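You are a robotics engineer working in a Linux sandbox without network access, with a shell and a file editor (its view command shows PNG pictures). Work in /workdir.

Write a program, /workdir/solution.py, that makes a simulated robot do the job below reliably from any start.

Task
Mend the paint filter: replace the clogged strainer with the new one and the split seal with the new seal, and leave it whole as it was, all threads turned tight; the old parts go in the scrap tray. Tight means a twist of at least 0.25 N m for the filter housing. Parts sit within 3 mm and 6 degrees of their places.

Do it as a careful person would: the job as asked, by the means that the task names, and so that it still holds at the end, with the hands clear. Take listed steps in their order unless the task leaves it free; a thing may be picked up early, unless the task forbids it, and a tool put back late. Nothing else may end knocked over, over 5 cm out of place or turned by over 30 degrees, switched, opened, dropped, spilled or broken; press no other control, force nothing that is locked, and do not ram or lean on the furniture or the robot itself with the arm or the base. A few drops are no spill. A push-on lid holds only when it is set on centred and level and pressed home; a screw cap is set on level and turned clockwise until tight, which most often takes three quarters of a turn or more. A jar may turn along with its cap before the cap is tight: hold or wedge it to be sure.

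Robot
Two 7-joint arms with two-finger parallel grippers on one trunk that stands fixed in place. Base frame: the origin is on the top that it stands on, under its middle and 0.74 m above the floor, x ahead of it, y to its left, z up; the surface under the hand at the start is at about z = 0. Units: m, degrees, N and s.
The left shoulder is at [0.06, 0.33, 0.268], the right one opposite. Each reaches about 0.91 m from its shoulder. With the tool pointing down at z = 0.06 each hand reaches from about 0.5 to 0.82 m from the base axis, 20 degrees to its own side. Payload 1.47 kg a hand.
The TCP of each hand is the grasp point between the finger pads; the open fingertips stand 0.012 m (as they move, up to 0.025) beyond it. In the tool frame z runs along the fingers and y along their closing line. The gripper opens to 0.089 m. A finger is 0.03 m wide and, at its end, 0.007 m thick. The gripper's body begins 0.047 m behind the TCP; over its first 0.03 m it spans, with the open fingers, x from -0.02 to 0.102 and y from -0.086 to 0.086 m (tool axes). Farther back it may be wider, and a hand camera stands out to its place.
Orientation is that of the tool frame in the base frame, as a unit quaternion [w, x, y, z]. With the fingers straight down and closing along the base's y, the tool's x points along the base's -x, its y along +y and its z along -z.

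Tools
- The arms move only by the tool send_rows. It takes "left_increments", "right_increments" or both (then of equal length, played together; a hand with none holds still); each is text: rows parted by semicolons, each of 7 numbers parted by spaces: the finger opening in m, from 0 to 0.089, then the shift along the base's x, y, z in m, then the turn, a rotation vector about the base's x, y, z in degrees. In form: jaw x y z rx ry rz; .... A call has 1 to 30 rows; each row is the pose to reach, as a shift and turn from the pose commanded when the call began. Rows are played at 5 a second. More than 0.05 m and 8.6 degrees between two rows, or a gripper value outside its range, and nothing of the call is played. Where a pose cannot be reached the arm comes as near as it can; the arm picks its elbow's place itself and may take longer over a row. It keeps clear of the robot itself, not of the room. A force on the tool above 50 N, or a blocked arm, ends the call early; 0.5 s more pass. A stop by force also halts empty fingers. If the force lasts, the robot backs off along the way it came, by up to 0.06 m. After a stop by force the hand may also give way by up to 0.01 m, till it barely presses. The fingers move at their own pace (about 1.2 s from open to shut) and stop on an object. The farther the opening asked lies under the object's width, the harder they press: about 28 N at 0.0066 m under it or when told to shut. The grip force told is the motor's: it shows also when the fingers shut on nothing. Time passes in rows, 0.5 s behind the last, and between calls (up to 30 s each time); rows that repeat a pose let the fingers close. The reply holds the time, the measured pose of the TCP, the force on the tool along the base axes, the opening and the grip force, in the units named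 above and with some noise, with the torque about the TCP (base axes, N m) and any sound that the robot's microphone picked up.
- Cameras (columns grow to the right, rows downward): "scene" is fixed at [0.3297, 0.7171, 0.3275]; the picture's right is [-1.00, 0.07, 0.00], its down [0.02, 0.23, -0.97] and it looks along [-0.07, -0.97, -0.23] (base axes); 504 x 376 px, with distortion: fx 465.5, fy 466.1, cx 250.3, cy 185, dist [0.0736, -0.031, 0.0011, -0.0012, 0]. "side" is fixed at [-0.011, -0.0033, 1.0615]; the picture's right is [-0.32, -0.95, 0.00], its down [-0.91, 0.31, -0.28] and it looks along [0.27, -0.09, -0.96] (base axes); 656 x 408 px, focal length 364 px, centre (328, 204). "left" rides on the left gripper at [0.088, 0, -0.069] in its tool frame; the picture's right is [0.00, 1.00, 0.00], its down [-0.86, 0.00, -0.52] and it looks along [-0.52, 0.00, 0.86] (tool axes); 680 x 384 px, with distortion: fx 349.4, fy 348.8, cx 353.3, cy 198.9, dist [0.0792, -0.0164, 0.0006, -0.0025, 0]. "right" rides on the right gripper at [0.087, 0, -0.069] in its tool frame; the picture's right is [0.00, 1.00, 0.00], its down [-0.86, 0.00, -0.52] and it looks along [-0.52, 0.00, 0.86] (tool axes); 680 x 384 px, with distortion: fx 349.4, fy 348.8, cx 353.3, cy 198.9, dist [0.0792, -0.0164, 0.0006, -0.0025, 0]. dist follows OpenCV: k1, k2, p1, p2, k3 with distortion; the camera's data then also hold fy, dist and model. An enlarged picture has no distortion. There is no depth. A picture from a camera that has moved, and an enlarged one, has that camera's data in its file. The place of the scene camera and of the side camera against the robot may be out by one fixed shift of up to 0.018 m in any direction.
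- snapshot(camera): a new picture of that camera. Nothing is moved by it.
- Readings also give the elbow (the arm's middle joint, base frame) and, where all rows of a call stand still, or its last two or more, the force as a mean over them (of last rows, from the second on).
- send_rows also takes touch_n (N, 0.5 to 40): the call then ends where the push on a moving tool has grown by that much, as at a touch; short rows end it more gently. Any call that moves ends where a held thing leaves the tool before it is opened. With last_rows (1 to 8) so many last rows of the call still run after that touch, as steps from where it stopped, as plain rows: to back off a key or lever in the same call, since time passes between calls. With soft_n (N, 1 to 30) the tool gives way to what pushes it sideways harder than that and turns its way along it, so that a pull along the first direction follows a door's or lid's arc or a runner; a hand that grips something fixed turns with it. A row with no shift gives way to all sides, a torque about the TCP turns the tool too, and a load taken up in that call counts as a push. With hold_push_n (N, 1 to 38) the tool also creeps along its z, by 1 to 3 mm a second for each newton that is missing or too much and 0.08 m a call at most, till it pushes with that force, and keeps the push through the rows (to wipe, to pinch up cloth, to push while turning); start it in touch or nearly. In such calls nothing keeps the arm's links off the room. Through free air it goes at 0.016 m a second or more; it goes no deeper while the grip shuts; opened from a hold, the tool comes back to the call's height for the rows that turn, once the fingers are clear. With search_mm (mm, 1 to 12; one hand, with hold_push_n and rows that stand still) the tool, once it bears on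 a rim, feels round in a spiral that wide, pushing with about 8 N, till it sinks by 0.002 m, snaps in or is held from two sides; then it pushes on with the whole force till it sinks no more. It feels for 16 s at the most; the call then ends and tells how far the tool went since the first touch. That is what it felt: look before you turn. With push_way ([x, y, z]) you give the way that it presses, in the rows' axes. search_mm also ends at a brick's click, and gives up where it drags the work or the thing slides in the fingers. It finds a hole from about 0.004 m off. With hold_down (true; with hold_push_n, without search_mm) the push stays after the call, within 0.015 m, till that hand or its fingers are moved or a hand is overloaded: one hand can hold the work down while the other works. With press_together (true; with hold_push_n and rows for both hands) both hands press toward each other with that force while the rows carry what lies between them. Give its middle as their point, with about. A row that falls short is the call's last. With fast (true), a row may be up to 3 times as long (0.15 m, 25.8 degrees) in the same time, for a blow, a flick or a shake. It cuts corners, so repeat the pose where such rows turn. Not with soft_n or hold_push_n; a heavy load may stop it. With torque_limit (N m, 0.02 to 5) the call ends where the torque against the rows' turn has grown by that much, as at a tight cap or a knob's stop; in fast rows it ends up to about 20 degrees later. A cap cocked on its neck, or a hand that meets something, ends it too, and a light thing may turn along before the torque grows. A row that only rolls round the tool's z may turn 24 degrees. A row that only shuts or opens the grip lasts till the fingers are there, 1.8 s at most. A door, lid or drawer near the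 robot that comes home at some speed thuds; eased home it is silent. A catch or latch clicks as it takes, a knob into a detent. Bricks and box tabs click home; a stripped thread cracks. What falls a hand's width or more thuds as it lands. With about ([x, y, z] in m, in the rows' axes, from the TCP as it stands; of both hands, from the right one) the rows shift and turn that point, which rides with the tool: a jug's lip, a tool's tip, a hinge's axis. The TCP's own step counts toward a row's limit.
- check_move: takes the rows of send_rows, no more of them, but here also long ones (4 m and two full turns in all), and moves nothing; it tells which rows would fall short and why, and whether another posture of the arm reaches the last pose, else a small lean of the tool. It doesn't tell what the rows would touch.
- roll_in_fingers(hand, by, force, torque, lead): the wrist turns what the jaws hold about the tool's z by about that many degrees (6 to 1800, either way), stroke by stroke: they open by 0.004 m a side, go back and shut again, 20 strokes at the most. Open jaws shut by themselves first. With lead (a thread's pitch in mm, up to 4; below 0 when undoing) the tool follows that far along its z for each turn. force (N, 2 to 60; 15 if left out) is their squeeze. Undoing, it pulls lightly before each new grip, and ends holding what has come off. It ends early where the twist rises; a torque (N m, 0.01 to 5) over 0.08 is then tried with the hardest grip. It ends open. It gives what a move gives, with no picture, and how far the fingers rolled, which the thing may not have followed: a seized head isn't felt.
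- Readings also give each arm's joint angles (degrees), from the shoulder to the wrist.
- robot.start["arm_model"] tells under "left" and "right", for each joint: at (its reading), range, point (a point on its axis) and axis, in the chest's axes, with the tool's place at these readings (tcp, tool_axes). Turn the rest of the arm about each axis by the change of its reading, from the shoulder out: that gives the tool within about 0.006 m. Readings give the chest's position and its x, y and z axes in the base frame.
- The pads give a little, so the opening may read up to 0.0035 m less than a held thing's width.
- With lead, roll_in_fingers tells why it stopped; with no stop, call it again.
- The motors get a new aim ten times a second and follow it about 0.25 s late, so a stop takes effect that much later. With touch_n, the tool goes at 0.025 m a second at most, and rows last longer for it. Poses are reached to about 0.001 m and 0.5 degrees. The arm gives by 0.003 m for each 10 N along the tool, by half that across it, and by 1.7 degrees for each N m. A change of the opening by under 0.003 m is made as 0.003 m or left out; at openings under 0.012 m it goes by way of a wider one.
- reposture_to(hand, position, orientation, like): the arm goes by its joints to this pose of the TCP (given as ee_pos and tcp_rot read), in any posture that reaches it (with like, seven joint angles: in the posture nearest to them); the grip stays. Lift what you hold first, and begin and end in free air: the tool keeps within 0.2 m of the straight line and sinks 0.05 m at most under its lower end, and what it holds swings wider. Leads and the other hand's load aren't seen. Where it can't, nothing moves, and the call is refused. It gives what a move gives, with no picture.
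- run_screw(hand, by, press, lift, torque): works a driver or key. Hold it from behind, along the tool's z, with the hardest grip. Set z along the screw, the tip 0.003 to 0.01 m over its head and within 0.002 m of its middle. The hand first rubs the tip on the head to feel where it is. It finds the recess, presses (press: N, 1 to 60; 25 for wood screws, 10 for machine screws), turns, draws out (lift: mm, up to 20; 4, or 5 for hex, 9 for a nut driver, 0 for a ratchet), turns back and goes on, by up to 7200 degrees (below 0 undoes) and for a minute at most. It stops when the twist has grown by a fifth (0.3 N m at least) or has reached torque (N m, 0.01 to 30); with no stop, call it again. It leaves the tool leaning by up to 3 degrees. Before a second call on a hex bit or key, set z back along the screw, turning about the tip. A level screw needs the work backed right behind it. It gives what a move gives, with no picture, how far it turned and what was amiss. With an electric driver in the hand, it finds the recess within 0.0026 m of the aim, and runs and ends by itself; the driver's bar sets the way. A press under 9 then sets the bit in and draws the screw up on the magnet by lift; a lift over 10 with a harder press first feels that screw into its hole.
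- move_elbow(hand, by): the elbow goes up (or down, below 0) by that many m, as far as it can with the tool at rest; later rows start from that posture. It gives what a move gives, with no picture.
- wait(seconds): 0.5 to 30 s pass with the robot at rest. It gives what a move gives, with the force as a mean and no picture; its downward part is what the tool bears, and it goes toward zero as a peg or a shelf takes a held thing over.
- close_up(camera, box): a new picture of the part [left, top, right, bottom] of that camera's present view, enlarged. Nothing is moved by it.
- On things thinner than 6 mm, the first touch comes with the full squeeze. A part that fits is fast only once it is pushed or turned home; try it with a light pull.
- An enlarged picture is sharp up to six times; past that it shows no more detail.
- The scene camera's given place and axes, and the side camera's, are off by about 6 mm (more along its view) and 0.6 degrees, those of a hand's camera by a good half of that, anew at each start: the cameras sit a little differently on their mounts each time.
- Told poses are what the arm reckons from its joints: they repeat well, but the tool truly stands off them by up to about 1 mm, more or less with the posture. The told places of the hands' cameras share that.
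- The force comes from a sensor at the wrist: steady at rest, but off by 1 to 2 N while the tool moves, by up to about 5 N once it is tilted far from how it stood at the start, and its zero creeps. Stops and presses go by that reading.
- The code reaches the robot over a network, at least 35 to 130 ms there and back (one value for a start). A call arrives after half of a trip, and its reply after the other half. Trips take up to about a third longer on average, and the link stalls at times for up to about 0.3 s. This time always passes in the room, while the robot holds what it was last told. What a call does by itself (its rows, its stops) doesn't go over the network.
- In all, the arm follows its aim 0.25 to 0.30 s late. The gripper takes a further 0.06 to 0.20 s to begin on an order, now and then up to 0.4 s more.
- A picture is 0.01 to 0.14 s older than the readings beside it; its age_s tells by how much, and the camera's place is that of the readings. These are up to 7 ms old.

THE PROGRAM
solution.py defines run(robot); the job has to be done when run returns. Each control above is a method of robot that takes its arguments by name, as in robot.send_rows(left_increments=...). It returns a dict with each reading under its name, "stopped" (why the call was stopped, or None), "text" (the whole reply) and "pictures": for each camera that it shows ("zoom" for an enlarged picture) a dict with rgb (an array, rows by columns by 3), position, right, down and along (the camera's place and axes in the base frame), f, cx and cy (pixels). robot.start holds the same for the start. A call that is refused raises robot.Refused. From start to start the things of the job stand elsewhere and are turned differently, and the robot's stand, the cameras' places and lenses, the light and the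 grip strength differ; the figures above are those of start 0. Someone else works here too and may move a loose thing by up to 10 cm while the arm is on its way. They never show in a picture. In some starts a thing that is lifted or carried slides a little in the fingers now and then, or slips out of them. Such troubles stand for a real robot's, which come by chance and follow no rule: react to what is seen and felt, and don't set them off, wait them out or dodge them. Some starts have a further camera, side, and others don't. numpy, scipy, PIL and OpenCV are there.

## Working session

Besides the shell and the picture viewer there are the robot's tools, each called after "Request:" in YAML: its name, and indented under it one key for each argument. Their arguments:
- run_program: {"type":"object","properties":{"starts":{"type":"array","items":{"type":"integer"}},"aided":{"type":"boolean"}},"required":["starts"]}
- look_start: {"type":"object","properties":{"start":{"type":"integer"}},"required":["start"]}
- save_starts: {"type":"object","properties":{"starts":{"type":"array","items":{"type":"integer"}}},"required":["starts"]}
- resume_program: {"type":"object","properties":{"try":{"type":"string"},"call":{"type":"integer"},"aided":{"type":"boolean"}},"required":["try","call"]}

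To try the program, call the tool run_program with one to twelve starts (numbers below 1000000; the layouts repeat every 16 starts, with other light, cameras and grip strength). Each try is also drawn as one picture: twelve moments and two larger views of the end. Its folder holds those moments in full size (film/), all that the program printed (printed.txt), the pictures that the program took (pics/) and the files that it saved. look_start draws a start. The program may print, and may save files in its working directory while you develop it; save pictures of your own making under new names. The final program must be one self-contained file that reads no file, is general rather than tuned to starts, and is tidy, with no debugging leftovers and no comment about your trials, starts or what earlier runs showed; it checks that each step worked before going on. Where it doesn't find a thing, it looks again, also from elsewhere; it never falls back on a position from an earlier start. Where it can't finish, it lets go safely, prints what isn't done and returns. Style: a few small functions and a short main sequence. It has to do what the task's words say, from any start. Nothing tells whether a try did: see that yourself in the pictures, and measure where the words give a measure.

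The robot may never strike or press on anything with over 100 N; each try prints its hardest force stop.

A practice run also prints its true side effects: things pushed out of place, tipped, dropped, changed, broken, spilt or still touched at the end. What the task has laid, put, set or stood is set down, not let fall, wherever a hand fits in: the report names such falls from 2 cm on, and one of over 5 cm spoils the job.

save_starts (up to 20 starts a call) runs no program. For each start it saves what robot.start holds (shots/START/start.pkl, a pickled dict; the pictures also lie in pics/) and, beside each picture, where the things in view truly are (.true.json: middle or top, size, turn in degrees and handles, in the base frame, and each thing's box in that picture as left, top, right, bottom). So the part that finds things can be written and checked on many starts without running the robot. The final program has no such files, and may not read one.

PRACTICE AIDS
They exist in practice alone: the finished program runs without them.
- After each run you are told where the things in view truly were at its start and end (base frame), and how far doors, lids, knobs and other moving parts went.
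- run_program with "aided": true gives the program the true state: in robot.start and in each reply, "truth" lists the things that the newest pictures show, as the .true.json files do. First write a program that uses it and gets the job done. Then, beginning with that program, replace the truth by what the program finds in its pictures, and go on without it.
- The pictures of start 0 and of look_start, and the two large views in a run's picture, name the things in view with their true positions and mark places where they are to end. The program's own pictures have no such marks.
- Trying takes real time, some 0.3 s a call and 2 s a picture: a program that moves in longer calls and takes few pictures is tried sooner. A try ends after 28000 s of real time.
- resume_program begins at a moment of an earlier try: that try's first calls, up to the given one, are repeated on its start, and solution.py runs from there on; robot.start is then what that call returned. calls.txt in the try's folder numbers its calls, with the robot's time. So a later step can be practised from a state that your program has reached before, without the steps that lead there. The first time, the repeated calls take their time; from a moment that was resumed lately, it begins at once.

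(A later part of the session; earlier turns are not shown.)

```bash
cd /workdir && ls -la . dev && wc -l dev/main.py && sed -n 1,420p dev/main.py
```

```text
.:
total 68
drwxr-xr-x  8 agent agent  4096 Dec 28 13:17 .
drwxr-xr-x 22 root  root   4096 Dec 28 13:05 ..
drwxr-xr-x  2 agent agent  4096 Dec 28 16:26 dev
drwxr-xr-x  2 agent agent  4096 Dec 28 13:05 pics
drwxr-xr-x 52 agent agent  4096 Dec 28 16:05 runs
drwxr-xr-x 18 agent agent  4096 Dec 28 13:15 shots
-rw-r--r--  1 agent agent 35639 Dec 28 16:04 solution.py
drwxr-xr-x  3 agent agent  4096 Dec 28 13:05 start0
drwxr-xr-x  2 agent agent  4096 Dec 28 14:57 tmp

dev:
total 160
drwxr-xr-x 2 agent agent  4096 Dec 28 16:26 .
drwxr-xr-x 8 agent agent  4096 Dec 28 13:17 ..
-rw-r--r-- 1 agent agent  3390 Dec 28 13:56 collect.py
-rw-r--r-- 1 agent agent  3495 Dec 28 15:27 data.py
-rw-r--r-- 1 agent agent  1441 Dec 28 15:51 dropper.py
-rw-r--r-- 1 agent agent   646 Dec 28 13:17 grid.py
-rwxr-xr-x 1 agent agent   311 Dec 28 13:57 lg.sh
-rw-r--r-- 1 agent agent 35067 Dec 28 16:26 main.py
-rw-r--r-- 1 agent agent 27955 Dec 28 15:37 main_v1.py
-rw-r--r-- 1 agent agent 32116 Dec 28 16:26 main_v2.py
-rwxr-xr-x 1 agent agent   147 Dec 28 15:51 mk.sh
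-rw-r--r-- 1 agent agent  1354 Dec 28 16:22 odd.py
-rwxr-xr-x 1 agent agent   339 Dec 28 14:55 sum.sh
-rw-r--r-- 1 agent agent  7262 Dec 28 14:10 vis.py
-rw-r--r-- 1 agent agent  3523 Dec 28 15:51 wrap.py
-rwxr-xr-x 1 agent agent    62 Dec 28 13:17 x.sh
-rw-r--r-- 1 agent agent  5518 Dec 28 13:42 xlib.py
720 dev/main.py
"""Mend the paint filter: take it apart, swap the strainer and the seal, and screw it together again."""
from collections import namedtuple
from functools import cached_property

import cv2
import numpy as np
from scipy import ndimage, optimize
from scipy.spatial.transform import Rotation

# knob: radius and height of what stands on the closed top of a cap; seat: height of the part's foot in the filter;
# entry: height at which it first meets the filter; grasp: height of the TCP over its foot;
# edges: the least score that its outline gets in a picture.
Part = namedtuple("Part", "name colour radius bore height knob seat entry grasp edges")
HOUSING = Part("housing", "dark", 0.025, 0.019, 0.110, (0.018, 0.0035), 0.060, 0.071, 0.090, 0.2)
RETAINER = Part("retainer", "red", 0.014, 0.009, 0.016, (0.0065, 0.006), 0.141, 0.151, 0.027, 0.3)
CORE = Part("core", "dark", 0.008, 0, 0.094, None, 0.056, 0.071, 0.090, 0.26)
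NEW_STRAINER = Part("new strainer", "blue", 0.013, 0.0088, 0.070, None, 0.071, 0.151, 0.064, 0.26)
NEW_SEAL = Part("new seal", "green", 0.026, 0.019, 0.009, None, 0.051, 0.071, 0.0238, 0.26)
OLD_STRAINER = NEW_STRAINER._replace(name="clogged strainer", colour="pale")
OLD_SEAL = NEW_SEAL._replace(name="split seal", colour="brown")

THREAD_LENGTH, THREAD_PITCH = 0.0048, 1.5
TRAY_HALF, TRAY_RIM, TRAY_FLOOR = np.array([0.08, 0.065]), 0.035, 0.004
OPEN, CARRY, LOOK, SURVEY = 0.089, 0.2, 0.22, 0.42
UP = np.array([0.0, 0.0, 1.0])
CELL = 0.005
GRID = np.stack(np.meshgrid(np.arange(-0.1, 0.95, CELL), np.arange(-0.75, 0.75, CELL), indexing="ij"), -1)


class Trouble(Exception):
    """A step that could not be done."""


# ---------------------------------------------------------------- geometry

def wrap(degrees):
    return (degrees + 180) % 360 - 180


def unit(vectors):
    return vectors / np.linalg.norm(vectors, axis=-1, keepdims=True)


def apart(a, b):
    return np.linalg.norm(np.asarray(a)[..., :2] - np.asarray(b)[..., :2], axis=-1)


def azimuth(vector):
    return np.degrees(np.arctan2(vector[1], vector[0]))


def at_height(points, z):
    xy = np.asarray(points, float)[..., :2]
    return np.concatenate([xy, np.full(xy.shape[:-1] + (1,), z)], -1)


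def turned(degrees):
    return Rotation.from_euler("z", degrees, degrees=True)


def pointing_down(heading):
    """The tool's orientation with the fingers down and the camera's side toward heading."""
    return turned(heading + 180) * Rotation.from_quat([0, 1, 0, 0])


def circle(radius, z, count=8):
    angles = np.arange(count) * 2 * np.pi / count
    return np.c_[radius * np.cos(angles), radius * np.sin(angles), np.full(count, z)]


def square(half, step):
    ticks = np.arange(-half, half + step / 2, step)
    return at_height(np.stack(np.meshgrid(ticks, ticks), -1).reshape(-1, 2), 0)


def cells(points):
    """The map's cells under these points."""
    return tuple(np.round((points[:, :2] - GRID[0, 0]) / CELL).astype(int).clip(0, np.array(GRID.shape[:2]) - 1).T)


def fingertip(gap):
    """How far the fingertips stand beyond the TCP at this opening."""
    return np.sqrt(0.055 ** 2 - (gap / 2 - 0.009) ** 2) - 0.030


def opening(part):
    """The opening that passes over a part: least for a seal, which may lie in a narrow gap."""
    return 2 * part.radius + (0.009 if part.height < 0.01 else 0.016)


def finger_points(gap):
    """Points in the ends of the fingers, in the tool frame."""
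    return np.array([[x, sign * (gap / 2 + out), fingertip(gap) - up]
                     for up, half in ((0.002, 0.015), (0.015, 0.02), (0.03, 0.022)) for x in np.linspace(-half, half, 7)
                     for sign in (-1, 1) for out in (0, 0.004, 0.008)])


def gripper_points(gap):
    """Points on the underside of the gripper, in the tool frame."""
    tip = fingertip(gap)
    finger = ((0, 0), (0.008, 0), (0.016, 0.025), (0.03, 0.04), (0.042, 0.055))
    points = [[x, sign * (gap / 2 + out), tip - up] for x in (-0.016, 0, 0.016) for sign in (-1, 1) for out, up in finger]
    points += [[x, y, -0.047] for x in np.arange(-0.025, 0.111, 0.015) for y in np.linspace(-0.05, 0.05, 7)]
    return np.vstack([points, circle(0.045, -0.08, 12)])


# ---------------------------------------------------------------- seeing

def sample(image, pixels):
    return ndimage.map_coordinates(image, [pixels[..., 1], pixels[..., 0]], order=1)


class View:
    """One picture of a hand's camera, with its colours balanced on the grey fingers."""

    def __init__(self, picture, tcp, tool, gap, bias=(0, 0, 0)):
        self.lens = picture["f"], picture["fy"], picture["cx"], picture["cy"], *picture["dist"]
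        self.eye = np.array(picture["position"]) - tool.apply(bias)
        self.axes = np.array([picture[axis] for axis in ("right", "down", "along")])
        self.tcp, self.tool = tcp, tool
        self.clear = np.ones(picture["rgb"].shape[:2], np.float32)
        tip = fingertip(gap) + 0.002
        for sign in (-1, 1):
            corners = [[x, sign * (gap / 2 + out), z] for x in (-0.016, 0.016)
                       for out, z in ((-0.002, tip), (0.008, tip), (-0.002, -0.03), (0.018, -0.03))]
            cv2.fillConvexPoly(self.clear, cv2.convexHull(self.project(tcp + tool.apply(corners)).astype(np.int32)), 0)
        level = np.log(cv2.GaussianBlur(picture["rgb"].astype(np.float32), (0, 0), 0.8) + 8)
        self.light = level.mean(-1)
        self.steepness = ndimage.gaussian_gradient_magnitude(self.light, 1.0)
        self.chroma = level[..., :2] - level[..., 1:]
        self.chroma -= np.median(self.chroma[cv2.erode(1 - self.clear, np.ones((25, 25))) > 0], 0)
        self.clear[:4] = 0

    def project(self, points):
        fx, fy, cx, cy, k1, k2, p1, p2, k3 = self.lens
        x, y, z = np.moveaxis((points - self.eye) @ self.axes.T, -1, 0)
        z = np.maximum(z, 0.01)
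        x, y = np.clip(x / z, -1.6, 1.6), np.clip(y / z, -1.2, 1.2)
        r = x * x + y * y
        gain = 1 + r * (k1 + r * (k2 + r * k3))
        return np.stack([fx * (x * gain + 2 * p1 * x * y + p2 * (r + 2 * x * x)) + cx,
                         fy * (y * gain + 2 * p2 * x * y + p1 * (r + 2 * y * y)) + cy], -1)

    def colour(self, name):
        """How well each pixel fits a colour, from 0 to 1."""
        red, green = np.moveaxis(self.chroma, -1, 0)
        shade = np.percentile(self.light, 75) - self.light
        fits = {"red": (red - green - 0.3) / 0.3,
                "green": np.minimum(-red, green) / 0.15 - 0.3,
                "blue": np.minimum(-red, -green) / 0.08 - 0.5,
                "wood": np.minimum((0.5 * red + 0.87 * green) / 0.1, 3 - abs(0.87 * red - 0.5 * green) / 0.06),
                "brown": np.minimum((0.87 * red - 0.5 * green) / 0.06, 2 - red / 0.4),
                "pale": np.minimum(ndimage.gaussian_filter(self.steepness, 2) / 0.02 - 1, 2 - shade / 0.2),
                "dark": np.minimum(shade / 0.3 - 0.5, 3 - np.hypot(red, green) / 0.08)}
        return np.clip(fits[name], 0, 1)

    @cached_property
    def bench(self):
        """The pixels that show bare wood: large smooth warm patches, and the pale wear that joins them."""
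        warm, rosy = self.chroma @ [0.5, 0.87], self.chroma @ [0.87, -0.5]
        plain = (warm < 0.6) & (abs(rosy) < 0.12) & (self.clear > 0)
        plain &= self.steepness < 0.03
        patches, _ = ndimage.label(ndimage.binary_opening(plain & (warm > 0.14), iterations=3))
        bare = (np.bincount(patches.ravel()) > 1500)[patches] & (patches > 0)
        if bare.any():
            pale = (warm > 0.04) & (self.light > np.median(self.light[bare]) - 0.1)
            bare = ndimage.binary_propagation(bare, mask=ndimage.binary_opening(plain & (pale | (warm > 0.14)), iterations=3))
            specks, _ = ndimage.label(~bare)
            bare |= (np.bincount(specks.ravel()) < 120)[specks]
        return cv2.erode(bare * self.clear, np.ones((5, 5)))

    @cached_property
    def slopes(self):
        right, down = np.gradient(np.dstack([self.light, 1.5 * self.chroma]), axis=(1, 0))
        return (right * right).sum(-1), (right * down).sum(-1), (down * down).sum(-1)

    def edge_score(self, points, tangents, shown):
        """How strongly the picture shows edges that run through these points along these tangents."""
        pixels = self.project(points)
        x, y = np.moveaxis(unit(self.project(points + 1e-4 * tangents) - pixels + 1e-12), -1, 0)
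        xx, xy, yy = (sample(image, pixels) for image in self.slopes)
        contrast = (xx - yy) * (y * y - x * x) - 4 * xy * x * y
        return (np.maximum(contrast, 0) ** 0.25 * sample(self.clear, pixels) * shown).sum(-1) / shown.sum(-1)


def frames(axes, toward):
    """For each axis, the rows of a frame that has it as z and has x leaning toward a direction."""
    side = unit(np.cross(axes, toward))
    return np.stack(np.broadcast_arrays(np.cross(side, axes), side, axes), -2)


def outline(part, feet, axes, eye):
    """For each pose of a part: points on its edges, their tangents, and which of them are seen from eye."""
    frame = frames(axes, eye - feet)
    distance, _, level = np.einsum("nij,nj->in", frame, eye - feet)[..., None]
    cylinders = [(part.radius, 0, part.height, True)]
    if part.knob:
        cylinders.append((part.knob[0], part.height, part.height + part.knob[1], level > -0.3 * distance))
    edges = []
    for radius, low, high, shown in cylinders:
        limb = np.minimum(radius / distance, 1)
        for z, faces_eye in ((low, level < 0), (high, level > high)):
            rim = circle(radius, z, int(1800 * radius) + 8)
            edges.append((rim, np.cross(UP, rim) / radius, shown & (faces_eye | (rim[:, 0] > radius * limb))))
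        steps = np.arange(low + 0.002, high - 0.001, 0.003)
        for across in (-np.sqrt(1 - limb ** 2), np.sqrt(1 - limb ** 2)):
            edges.append((np.stack(np.broadcast_arrays(radius * limb, radius * across, steps), -1), UP, shown & (limb < 1)))
    for z, faces_eye in ((0, level < 0), (part.height, level > part.height))[:bool(part.bore) * (1 if part.knob else 2)]:
        rim = circle(part.bore, z, int(1800 * part.bore) + 8)
        edges.append((rim, np.cross(UP, rim) / part.bore, faces_eye))
    edges = [np.broadcast_arrays(points, tangents, shown[..., None]) for points, tangents, shown in edges]
    points, tangents, shown = (np.concatenate(column, 1) for column in zip(*edges))
    return feet[:, None] + points @ frame, tangents @ frame, shown[..., 0]


def fit_outline(view, part, foot, reach):
    """Slide the outline of a standing part onto the picture's edges; gives its foot and the score."""
    for shifts in (square(reach, 0.001), square(0.001, 0.0002)):
        scores = view.edge_score(*outline(part, foot + shifts, UP, view.eye))
        foot = foot + shifts[scores.argmax()]
    return foot, scores.max()


def colour_score(views, colour, inside, outside, feet):
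    """For each foot, how much more of a colour lies on the points inside a thing than on those around it."""
    images = [view.colour(colour) for view in views]
    shares = []
    for points, spread in ((inside, 3), (outside, 1)):
        total, weight = 0, 0.3
        for view, image in zip(views, images):
            pixels = view.project(feet[:, None] + points)
            total += sample(cv2.dilate(image, np.ones((spread, spread))) * view.clear, pixels).mean(-1)
            weight += sample(view.clear, pixels).mean(-1)
        shares.append(total / weight)
    return shares[0] - shares[1]


def colour_points(part):
    """Points that show a standing part's colour, and points around it that do not."""
    tube = part.bore and not part.knob
    wall = (part.radius + part.bore) / 2 if tube else 0.6 * part.radius
    levels = (0.003, part.height - 0.003) if tube else np.linspace(0.003, part.height - 0.002, 4)
    return (np.vstack([circle(wall, z, 16 // len(levels)) for z in levels]),
            np.vstack([circle(part.radius + 0.017, z) for z in (part.height / 2, part.height)]))


def spot(views, part, feet):
    """The likeliest of these feet for a standing part, by colour and outline; None if it is not there."""
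    inside, outside = colour_points(part)
    scores = colour_score(views, part.colour, inside, outside, feet)
    best, found = 0, None
    for _ in range(6):
        guess, colour = feet[scores.argmax()], scores.max()
        scores = np.where(apart(feet, guess) < 0.03, -1, scores)
        fits = [fit_outline(view, part, guess, 0.016) for view in views
                if sample(view.clear, view.project(guess + inside)).mean() > 0.9]
        if fits and colour > 0.04:
            edges = np.percentile([score for _, score in fits], 75)
            dbg('  cand', part.name, guess, colour, edges, len(fits))
            if edges > part.edges and colour * edges ** 2 > best:
                best, found = colour * edges ** 2, np.median([foot for foot, _ in fits], 0)
    return found


def resting(part, middles, axes):
    """The feet of a part that rests on the bench with its middle over these points and with these axes."""
    corners = [(part.radius, 0), (part.radius, part.height)]
    if part.knob:
        corners.append((part.knob[0], part.height + part.knob[1]))
    rise = axes[..., 2]
    depth = np.max([radius * np.sqrt(1 - rise ** 2) - z * rise for radius, z in corners], 0)
    return at_height(middles - axes * part.height / 2, 0) + depth[..., None] * UP


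def find_pose(views, part, places):
    """The foot and axis of a part that may lie any way up: the best of a swarm of guesses that closes in."""
    random = np.random.default_rng(0)
    inside, _ = colour_points(part)
    images = [view.colour(part.colour) * view.clear for view in views]
    axes = unit(random.normal(size=(40000, 3)) * random.choice([[1, 1, 1], [1, 1, 0.01], [0.01, 0.01, 1]], 40000, p=[0.45, 0.45, 0.1]))
    middles = resting(part, random.choice(places, 40000), axes) + axes * part.height / 2
    for spread, kept, brood in ((0.004, 400, 25), (0.002, 600, 5), (0.002, 100, 20), (0.0015, 50, 30), (0.001, 20, 50), (0.0005, 10, 50), (0, 1, 1)):
        feet = middles - axes * part.height / 2
        points = feet[:, None] + inside @ frames(axes, UP + 0.01)
        pixels = [view.project(points) for view in views]
        seen = np.array([sample(view.clear, at).mean(-1) for view, at in zip(views, pixels)])
        colour = sum(sample(image, at).mean(-1) for image, at in zip(images, pixels)) / (seen.sum(0) + 0.3)
        edges = 1 if len(axes) > 5000 else sum(view.edge_score(*outline(part, feet, axes, view.eye)) for view in views) / (seen.sum(0) + 0.3)
        order = np.argsort(-colour * edges ** 2)[:kept]
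        best = np.repeat(order, brood)
        middles = middles[best] + random.normal(0, spread, (len(best), 3))
        axes = unit(axes[best] + random.normal(0, spread / max(part.height / 2, part.radius), (len(best), 3)))
    return middles[0] - axes[0] * part.height / 2, axes[0], colour[best[0]], edges[best[0]]


def spot_tray(views, centres):
    """The tray's middle and turn, searched round these centres; None if it is not there."""
    ticks = np.linspace(-1, 1, 7)
    border = np.array([[x, y] for x in ticks for y in ticks if max(abs(x), abs(y)) == 1])
    inside = np.vstack([at_height(border * (TRAY_HALF - 0.006), 0.03), at_height(border[::3] * 0.04, 0.02)])
    outside = at_height(border * (TRAY_HALF + 0.008), 0.03)
    centre = centres[colour_score(views, "red", circle(0.045, 0.02), circle(0.13, 0.02), centres).argmax()]
    yaw = 0
    for shifts, turns in ((square(0.04, 0.008), range(0, 180, 12)), (square(0.008, 0.002), range(-9, 10, 3))):
        scores = np.array([colour_score(views, "red", turned(yaw + turn).apply(inside), turned(yaw + turn).apply(outside),
                                        centre + shifts) for turn in turns])
        turn, shift = np.unravel_index(scores.argmax(), scores.shape)
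        centre, yaw = centre + shifts[shift], yaw + turns[turn]
    dbg('  tray', centre, yaw, scores.max())
    return (centre, yaw) if scores.max() > 0.4 else None


def carve(views):
    """A map of heights over the bench: a place is free where bare wood is seen through it."""
    levels = np.r_[0:0.1:0.01, 0.1:0.42:0.02]
    free = []
    for z in levels:
        pixels = [view.project(at_height(GRID, z)) for view in views]
        bare = sum(sample(view.bench, at) > 0.5 for view, at in zip(views, pixels))
        seen = sum(sample(view.clear, at) > 0.5 for view, at in zip(views, pixels))
        free.append(bare >= np.clip(seen / 3, 1, 2))
    free = np.array(free)
    free[:5] = np.logical_and.accumulate(free[4::-1])[::-1]  # a pipe may run over bare wood
    return np.where(free.any(0), levels[free.argmax(0)], 0.45)


# ---------------------------------------------------------------- moving

class Hand:
    """One arm with its gripper and camera."""

    def __init__(self, robot, side):
        self.robot, self.side, self.reply = robot, side, robot.start
        self.model = robot.start["arm_model"][side]
        self.base = np.array(self.model["point"][0][:2])
        self.outward = np.sign(self.base[1])
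        self.sense = self.model["axis"][0][2]
        self.jaw, self.aim, self.bias = OPEN, self.tool, np.zeros(3)

    def read(self, name):
        return np.array(self.reply[f"{self.side}_{name}"])

    @property
    def position(self):
        return self.read("ee_pos")

    @property
    def tool(self):
        return Rotation.from_quat(self.read("tcp_rot"), scalar_first=True)

    @property
    def twist(self):
        """The tool's heading, counted from the direction in which the arm stretches."""
        return -self.sense * self.read("joint angles")[6]

    def heading(self, point, twist):
        return azimuth(point[:2] - self.base) + twist

    def tool_pose(self, joints):
        turn, shift = np.eye(3), np.array(self.robot.start["chest position"])
        for axis, point, at, angle in zip(self.model["axis"], self.model["point"], self.model["at"], joints):
            step = Rotation.from_rotvec(unit(np.array(axis)) * (angle - at), degrees=True).as_matrix()
            shift, turn = shift + turn @ (point - step @ point), turn @ step
        return turn @ self.model["tcp"] + shift, Rotation.from_matrix(turn @ np.transpose(self.model["tool_axes"]))

    def posture(self, point, aim, twist):
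        """Joint angles that reach a pose with the elbow up."""
        def miss(angles):
            at, tool = self.tool_pose(np.insert(angles, 2, 0))
            return np.r_[at - point, 0.2 * (tool * aim.inv()).as_rotvec()]
        guess = [self.sense * self.heading(point, 0), 0, 100, 0, 80, -self.sense * twist]
        return np.insert(optimize.least_squares(miss, guess).x, 2, 0)

    def swing(self, point, aim, joints):
        try:
            self.reply = self.robot.reposture_to(hand=self.side, position=point.tolist(), like=[float(a) for a in joints],
                                                 orientation=aim.as_quat(scalar_first=True).tolist())
        except self.robot.Refused:
            return False
        self.aim = aim
        return not self.reply["stopped"]

    def go(self, point, twist):
        """Swing through free air to a point, fingers down; False where that did not work."""
        aim = pointing_down(self.heading(point, twist))
        return self.swing(point, aim, self.posture(point, aim, twist))

    def play(self, rows, **options):
        text = ";".join(" ".join(f"{value:.5f}" for value in (self.jaw, *row)) for row in rows)
        self.reply = self.robot.send_rows(**{f"{self.side}_increments": text}, **options)
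        return not self.reply["stopped"]

    def slide(self, target, step=0.02, **options):
        """Line up over or under the target, then go to its height; False where a force ended the move."""
        while True:
            shift = target - self.position
            turn = (self.aim * self.tool.inv()).as_rotvec(degrees=True)
            count = int(abs(shift[2]) / step) + 1
            rows = [[*shift[:2], shift[2] * (k + 1) / count, *turn] for k in range(min(count, 28))]
            if not self.play(rows + rows[-1:] * (count <= 28), **options):
                return False
            if count <= 28 or abs(target[2] - self.position[2]) > abs(shift[2]) - step:
                return True

    def rise(self, z):
        if self.position[2] < z - 0.005:
            self.slide(at_height(self.position, z), 0.01)

    def fingers(self, gap):
        self.jaw = gap
        self.play([[0] * 6] * 3)

    def look(self):
        self.reply = self.robot.wait(seconds=0.5)
        picture = self.robot.snapshot(camera=self.side)["pictures"][self.side]
        return View(picture, self.position, self.tool, self.read("finger_gap"), self.bias)

    def look_round(self, point, twists):
        return [self.look() for twist in sorted(twists, reverse=bool(self.twist > 0)) if self.go(point, twist)]
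```

```bash
cd /workdir && sed -n 420,1000p dev/main.py
```

```text
    def roll(self, by, **options):
        self.reply = self.robot.roll_in_fingers(hand=self.side, by=by, lead=THREAD_PITCH * np.sign(by), force=30, **options)
        self.aim = pointing_down(azimuth(self.tool.apply([1, 0, 0])))
        self.jaw = 0 if self.read("grip_force") > 5 else OPEN
        return self.reply["stopped"] or ""

    def holds(self, part):
        return self.read("grip_force") > 5 and abs(self.read("finger_gap") - 2 * part.radius + 0.001) < 0.004


# ---------------------------------------------------------------- the bench

class Bench:
    """What stands where: the fixed surroundings as a map of heights, the filter, the tray and the parts."""

    def __init__(self, views):
        self.ground = carve(views)
        near_wood = ndimage.uniform_filter((self.ground == 0) * 1.0, 41) > 0.15
        feet = at_height(GRID[(self.ground > 0) & near_wood], 0)
        self.feet = {part: spot(views, part, at_height(feet, part.seat * (part is HOUSING)))
                     for part in (HOUSING, NEW_SEAL, NEW_STRAINER)}
        self.tray = spot_tray(views, feet)
        self.axis = self.feet[HOUSING]

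    def complete(self):
        return self.tray is not None and all(foot is not None for foot in self.feet.values())

    def over_tray(self, points, margin):
        centre, yaw = self.tray
        local = (points[..., :2] - centre[:2]) @ turned(yaw).as_matrix()[:2, :2]
        return (abs(local) < TRAY_HALF + margin).all(-1)

    def take_loose_things_off_the_map(self):
        for part in (NEW_SEAL, NEW_STRAINER):
            self.ground[apart(GRID, self.feet[part]) < part.radius + 0.018] = 0
        self.ground[self.over_tray(GRID, 0.012) | self.over_tray(GRID, 0.025) & (self.ground < 0.25)] = 0
        distance = apart(GRID, self.axis)
        base = np.select([distance < 0.02, distance < 0.045, distance < 0.1], [0.071, 0.051, 0.035], 1)
        self.ground = np.minimum(self.ground, base)

    def things(self, without):
        """A map of the heights of the tray and the parts."""
        heights = TRAY_RIM * (self.over_tray(GRID, 0.004) & ~self.over_tray(GRID, -0.012))
        for part, foot in self.feet.items():
            if part is not without:
                heights = np.maximum(heights, (foot[2] + part.height + 0.005) * (apart(GRID, foot) < part.radius + 0.004))
        return heights

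    def twists(self, hand, part, foot, views):
        """The wrist's twists for handling a part here, those first that keep the gripper clearest."""
        maps = [(weight * share, ndimage.maximum_filter(heights * scale, size))
                for heights, weight in ((self.ground, 1), (self.things(without=part), 5))
                for size, scale, share in ((1, 1, 1), (5, 1.15, 0.2), (9, 1.3, 0.05))]
        woods = [(view, view.colour("wood")) for view in views if part.grasp < 0.04]
        costs = {}
        for twist in range(-160, 161, 10):
            tcp, tool = foot + part.grasp * UP, pointing_down(hand.heading(foot, twist))
            body, tips = (tcp + tool.apply(points(opening(part))) for points in (gripper_points, finger_points))
            costs[twist] = sum(weight * np.clip(heights[cells(body)] - body[:, 2], 0, 0.03).sum() for weight, heights in maps)
            costs[twist] += 1e-5 * abs(twist - hand.twist)
            if woods:
                costs[twist] += 10 * (1 - np.max([sample(wood, view.project(tips)) for view, wood in woods], 0).mean())
        order = sorted(costs, key=costs.get)
        dbg('  twists', part.name, [(t, round(float(costs[t]), 3)) for t in order[:3]])
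        return order

    def post(self, hand, point, z):
        """The nearest place to a point where the hand can turn all round."""
        reach = apart(GRID, hand.base)
        roomy = GRID[(ndimage.distance_transform_edt(self.ground < 0.25) * CELL > 0.12) & (reach > 0.24) & (reach < 0.86 - 0.8 * z)]
        return at_height(roomy[apart(roomy, point).argmin()], z)

    def free_spot(self, hand, part):
        """A bare place in easy reach, well apart from everything and near the filter."""
        taken = (self.ground + self.things(without=part) > 0) | self.over_tray(GRID, 0)
        room = ndimage.distance_transform_edt(~taken) * CELL
        reach = apart(GRID, hand.base)
        awkward = (reach < 0.24) | (reach > 0.62) | (GRID[..., 0] < 0.2) | (room < 0.04)
        merit = np.minimum(room, 0.1) - 0.08 * apart(GRID, self.axis) - awkward
        cell = np.unravel_index(merit.argmax(), merit.shape)
        dbg('  spot', part.name, GRID[cell], room[cell])
        return at_height(GRID[cell], 0)

    def tray_spot(self, hand, part):
        """The end of the tray for an old part: the nearer one for the strainer, the free one for the seal."""
        centre, yaw = self.tray
        ends = [at_height(centre + turned(yaw).apply([x, 0, 0]), TRAY_FLOOR)
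                for x in np.array([-1, 1]) * (TRAY_HALF[0] - part.radius - 0.02)]
        if part is OLD_SEAL:
            return max(ends, key=lambda end: apart(end, self.feet[OLD_STRAINER]))
        return max(ends, key=lambda end: abs(apart(end, hand.base) - 0.45))


# ---------------------------------------------------------------- the job

def survey(robot):
    """Look over the bench with both hands, choose the working hand and fold the other arm away."""
    hands = [Hand(robot, side) for side in ("left", "right")]
    for hand in sorted(hands, key=lambda hand: hand.position[1] * hand.outward):
        hand.rise(SURVEY)
        hand.go(np.array([0.36, 0.18 * hand.outward, SURVEY]), 135 * np.sign(hand.twist))
    views = []
    for x in (0.36, 0.28, 0.44):
        for hand in hands:
            views += hand.look_round(np.array([x, 0.18 * hand.outward, SURVEY]), range(-150, 151, 75))
        bench = Bench(views)
        if bench.complete():
            break
    else:
        raise Trouble("the filter, the new parts and the tray were not all found")
    bench.take_loose_things_off_the_map()
    places = np.array([bench.tray[0], *bench.feet.values()])
    worker, idle = sorted(hands, key=lambda hand: np.clip(abs(apart(places, hand.base) - 0.45), 0.23, 1).max())
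    joints = [70, 0, -130 if apart(bench.axis, idle.base) < 0.35 else -70, 35, 0, 145, 0]
    idle.swing(*idle.tool_pose(joints), joints)
    return worker, bench


def centre_on_filter(hand, bench):
    """Views from all round give the filter's axis, and how far the camera sits off its told place."""
    for reach, twists in ((0.016, (-90, 90)), (0.004, (-135, -45, 45, 135))):
        views = hand.look_round(at_height(bench.axis, 0.25), twists)
        feet = np.array([fit_outline(view, HOUSING, bench.axis, reach)[0] for view in views])
        bench.axis = feet.mean(0)
        hand.bias += np.mean([view.tool.inv().apply(foot - bench.axis) for view, foot in zip(views, feet)], 0)
        dbg('axis', bench.axis, 'bias', hand.bias, (feet - bench.axis)[:, :2].ravel(), TRUE('filter housing'))
    for part in (HOUSING, RETAINER, OLD_STRAINER, CORE, OLD_SEAL):
        bench.feet[part] = at_height(bench.axis, part.seat)


def look_at(hand, bench, point, z=LOOK):
    hand.rise(z)
    hand.fingers(OPEN)
    return hand.look_round(bench.post(hand, point, z), (-120, 0, 120))


def locate(hand, bench, part):
    """Measure where a part stands, looking ever wider if it is not where it was; gives the views."""
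    for z, half in ((LOOK, 0.13), (SURVEY, 0.5), (LOOK, 0.13), (SURVEY, 0.5), (LOOK, 0.13)):
        guess = at_height(bench.feet[part], 0)
        views = look_at(hand, bench, guess, z)
        foot = spot(views, part, np.vstack([at_height(bench.axis, part.seat), guess + square(half, 0.004)]))
        dbg('locate', part.name, 'guess', guess, foot, len(views), TRUE(part.name))
        if foot is not None:
            bench.feet[part] = foot
            if z == LOOK and apart(guess, foot) < 0.03:
                return views
    raise Trouble(f"the {part.name} was not found")


def hover(hand, bench, part, foot, z, views=()):
    """Swing over a place, with the wrist twisted so that the gripper has room below."""
    hand.rise(z)
    post = bench.post(hand, foot, z)
    for twist in bench.twists(hand, part, foot, views)[:16]:
        if (apart(post, foot) < 0.02 or hand.go(post, twist)) and hand.go(at_height(foot, z), twist):
            return
    raise Trouble(f"the place of the {part.name} is out of reach")


def grasp(hand, bench, part, views):
    """Take a standing part from above; what the fingers meet on the way is put on the map."""
    target = bench.feet[part] + part.grasp * UP
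    hover(hand, bench, part, bench.feet[part], LOOK, views)
    hand.jaw = opening(part)
    hand.slide(at_height(target, LOOK))
    if hand.slide(target + 0.008 * UP, 0.005, touch_n=6) and hand.slide(target, 0.002, touch_n=6):
        hand.fingers(0)
    else:
        tips = hand.position + hand.tool.apply(finger_points(hand.jaw))
        np.maximum.at(bench.ground, cells(tips), tips[:, 2].min() + 0.02)
    dbg('grasp', part.name, hand.holds(part), 'off', (hand.position - target) * 1000, 'F', hand.tool.inv().apply(hand.read('contact_force')))
    return hand.holds(part)


def carry(hand, bench, part, foot):
    """Bring the held part over a place; False if it left the fingers."""
    hand.rise(CARRY + part.grasp)
    if hand.holds(part):
        hover(hand, bench, part, foot, CARRY + part.grasp)
    return hand.holds(part)


def touch_down(hand, target, near):
    """Lower the held part until it touches, slowly from this near on; gives how far over the target that was."""
    if hand.slide(target + near * UP, 0.005, touch_n=4):
        hand.slide(target - 0.006 * UP, 0.0015, touch_n=3)
    return hand.position[2] - target[2]


def let_go(hand, bench, part):
    """Open the fingers and rise; False if they had lost the part before."""
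    held = hand.holds(part)
    over_filter = apart(hand.position, bench.axis) < 0.015
    bench.feet[part] = at_height(bench.axis, part.seat) if over_filter else at_height(hand.position, 0)
    hand.fingers(opening(part))
    hand.rise(LOOK)
    dbg('let go', part.name, held, bench.feet[part])
    return held


def set_down(hand, bench, part, foot):
    if carry(hand, bench, part, foot):
        height = touch_down(hand, foot + part.grasp * UP, 0.02)
        dbg('touch', part.name, height * 1000)
    return let_go(hand, bench, part)


def park(hand, bench, part):
    return set_down(hand, bench, part, bench.free_spot(hand, part))


def scrap(hand, bench, part):
    """Put an old part in the tray, and see that the tray is still round it."""
    set_there = set_down(hand, bench, part, bench.tray_spot(hand, part))
    centre, _ = bench.tray
    bench.tray = spot_tray(look_at(hand, bench, centre), centre + square(0.13, 0.01))
    dbg('tray', bench.tray, TRUE('scrap tray'))
    if bench.tray is None:
        raise Trouble("the tray was not found")
    return set_there and bench.over_tray(bench.feet[part], -part.radius)


def insert(hand, bench, part):
    """Lower a part into the filter; if it does not go home, park it to take it afresh."""
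    rest = part.seat + THREAD_LENGTH * (part is HOUSING)
    target = at_height(bench.axis, rest + part.grasp)
    if carry(hand, bench, part, at_height(bench.axis, part.seat)):
        height = touch_down(hand, target, part.entry - rest + 0.015)
        dbg('touch', part.name, height * 1000)
        if height > 0.003 and hand.holds(part):
            hand.play([[0] * 6] * 5, hold_push_n=6, search_mm=3)
            dbg('searched', part.name, (hand.position - target) * 1000)
            hand.slide(at_height(hand.position, target[2] - 0.006), 0.0015, touch_n=3)
            dbg('touch', part.name, (hand.position - target) * 1000)
    if hand.holds(part) and abs(hand.position[2] - target[2]) > 0.003:
        park(hand, bench, part)
        return False
    return let_go(hand, bench, part)


def unscrew(hand):
    """Turn the housing anticlockwise until it comes away under a light pull."""
    for turns in range(8):
        loose = "come off" in hand.roll(-900)
        if loose or turns >= 2:
            hand.fingers(0)
            start = hand.position
            if hand.slide(start + 0.012 * UP, 0.002, touch_n=10):
                return
            hand.slide(start, 0.002)
    raise Trouble("the housing does not come off")


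def screw_on(hand, bench, part):
    """Set the housing on and tighten it; it has to take its whole thread before the twist rises."""
    if not (insert(hand, bench, part) and grasp(hand, bench, part, ())):
        return False
    rolled, tight = 0, False
    while not tight and rolled < 2500:
        tight = "rose" in hand.roll(900, torque=0.5)
        rolled += max(hand.reply["fingers rolled"], 100)
    dbg('tight', rolled, tight)
    if tight and rolled > 800:
        hand.rise(SURVEY)
        return True
    unscrew(hand)
    park(hand, bench, part)
    return False


def move(hand, bench, part, put, screwed=False):
    """Take a part and put it somewhere, starting afresh whenever it was missed, lost or misplaced."""
    for attempt in range(6):
        in_filter = apart(bench.feet[part], bench.axis) < 0.005
        views = locate(hand, bench, part) if attempt or not in_filter else ()
        if grasp(hand, bench, part, views):
            if screwed:
                unscrew(hand)
                screwed = False
            if put(hand, bench, part):
                return
        else:
            hand.fingers(opening(part))
    raise Trouble(f"the {part.name} could not be put in its place")


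def run(robot):
    try:
        hand, bench = survey(robot)
        dbg('survey', hand.side, *[(p.name, np.round(f, 3), TRUE(p.name)) for p, f in bench.feet.items()], bench.tray, TRUE('scrap tray'))
        centre_on_filter(hand, bench)
        move(hand, bench, HOUSING, park, screwed=True)
        for part, put in ((RETAINER, park), (OLD_STRAINER, scrap), (CORE, park), (OLD_SEAL, scrap)):
            move(hand, bench, part, put)
        for part in (NEW_SEAL, CORE, NEW_STRAINER, RETAINER):
            move(hand, bench, part, insert)
        move(hand, bench, HOUSING, screw_on)
    except Trouble as trouble:
        print("Not done:", trouble)
```

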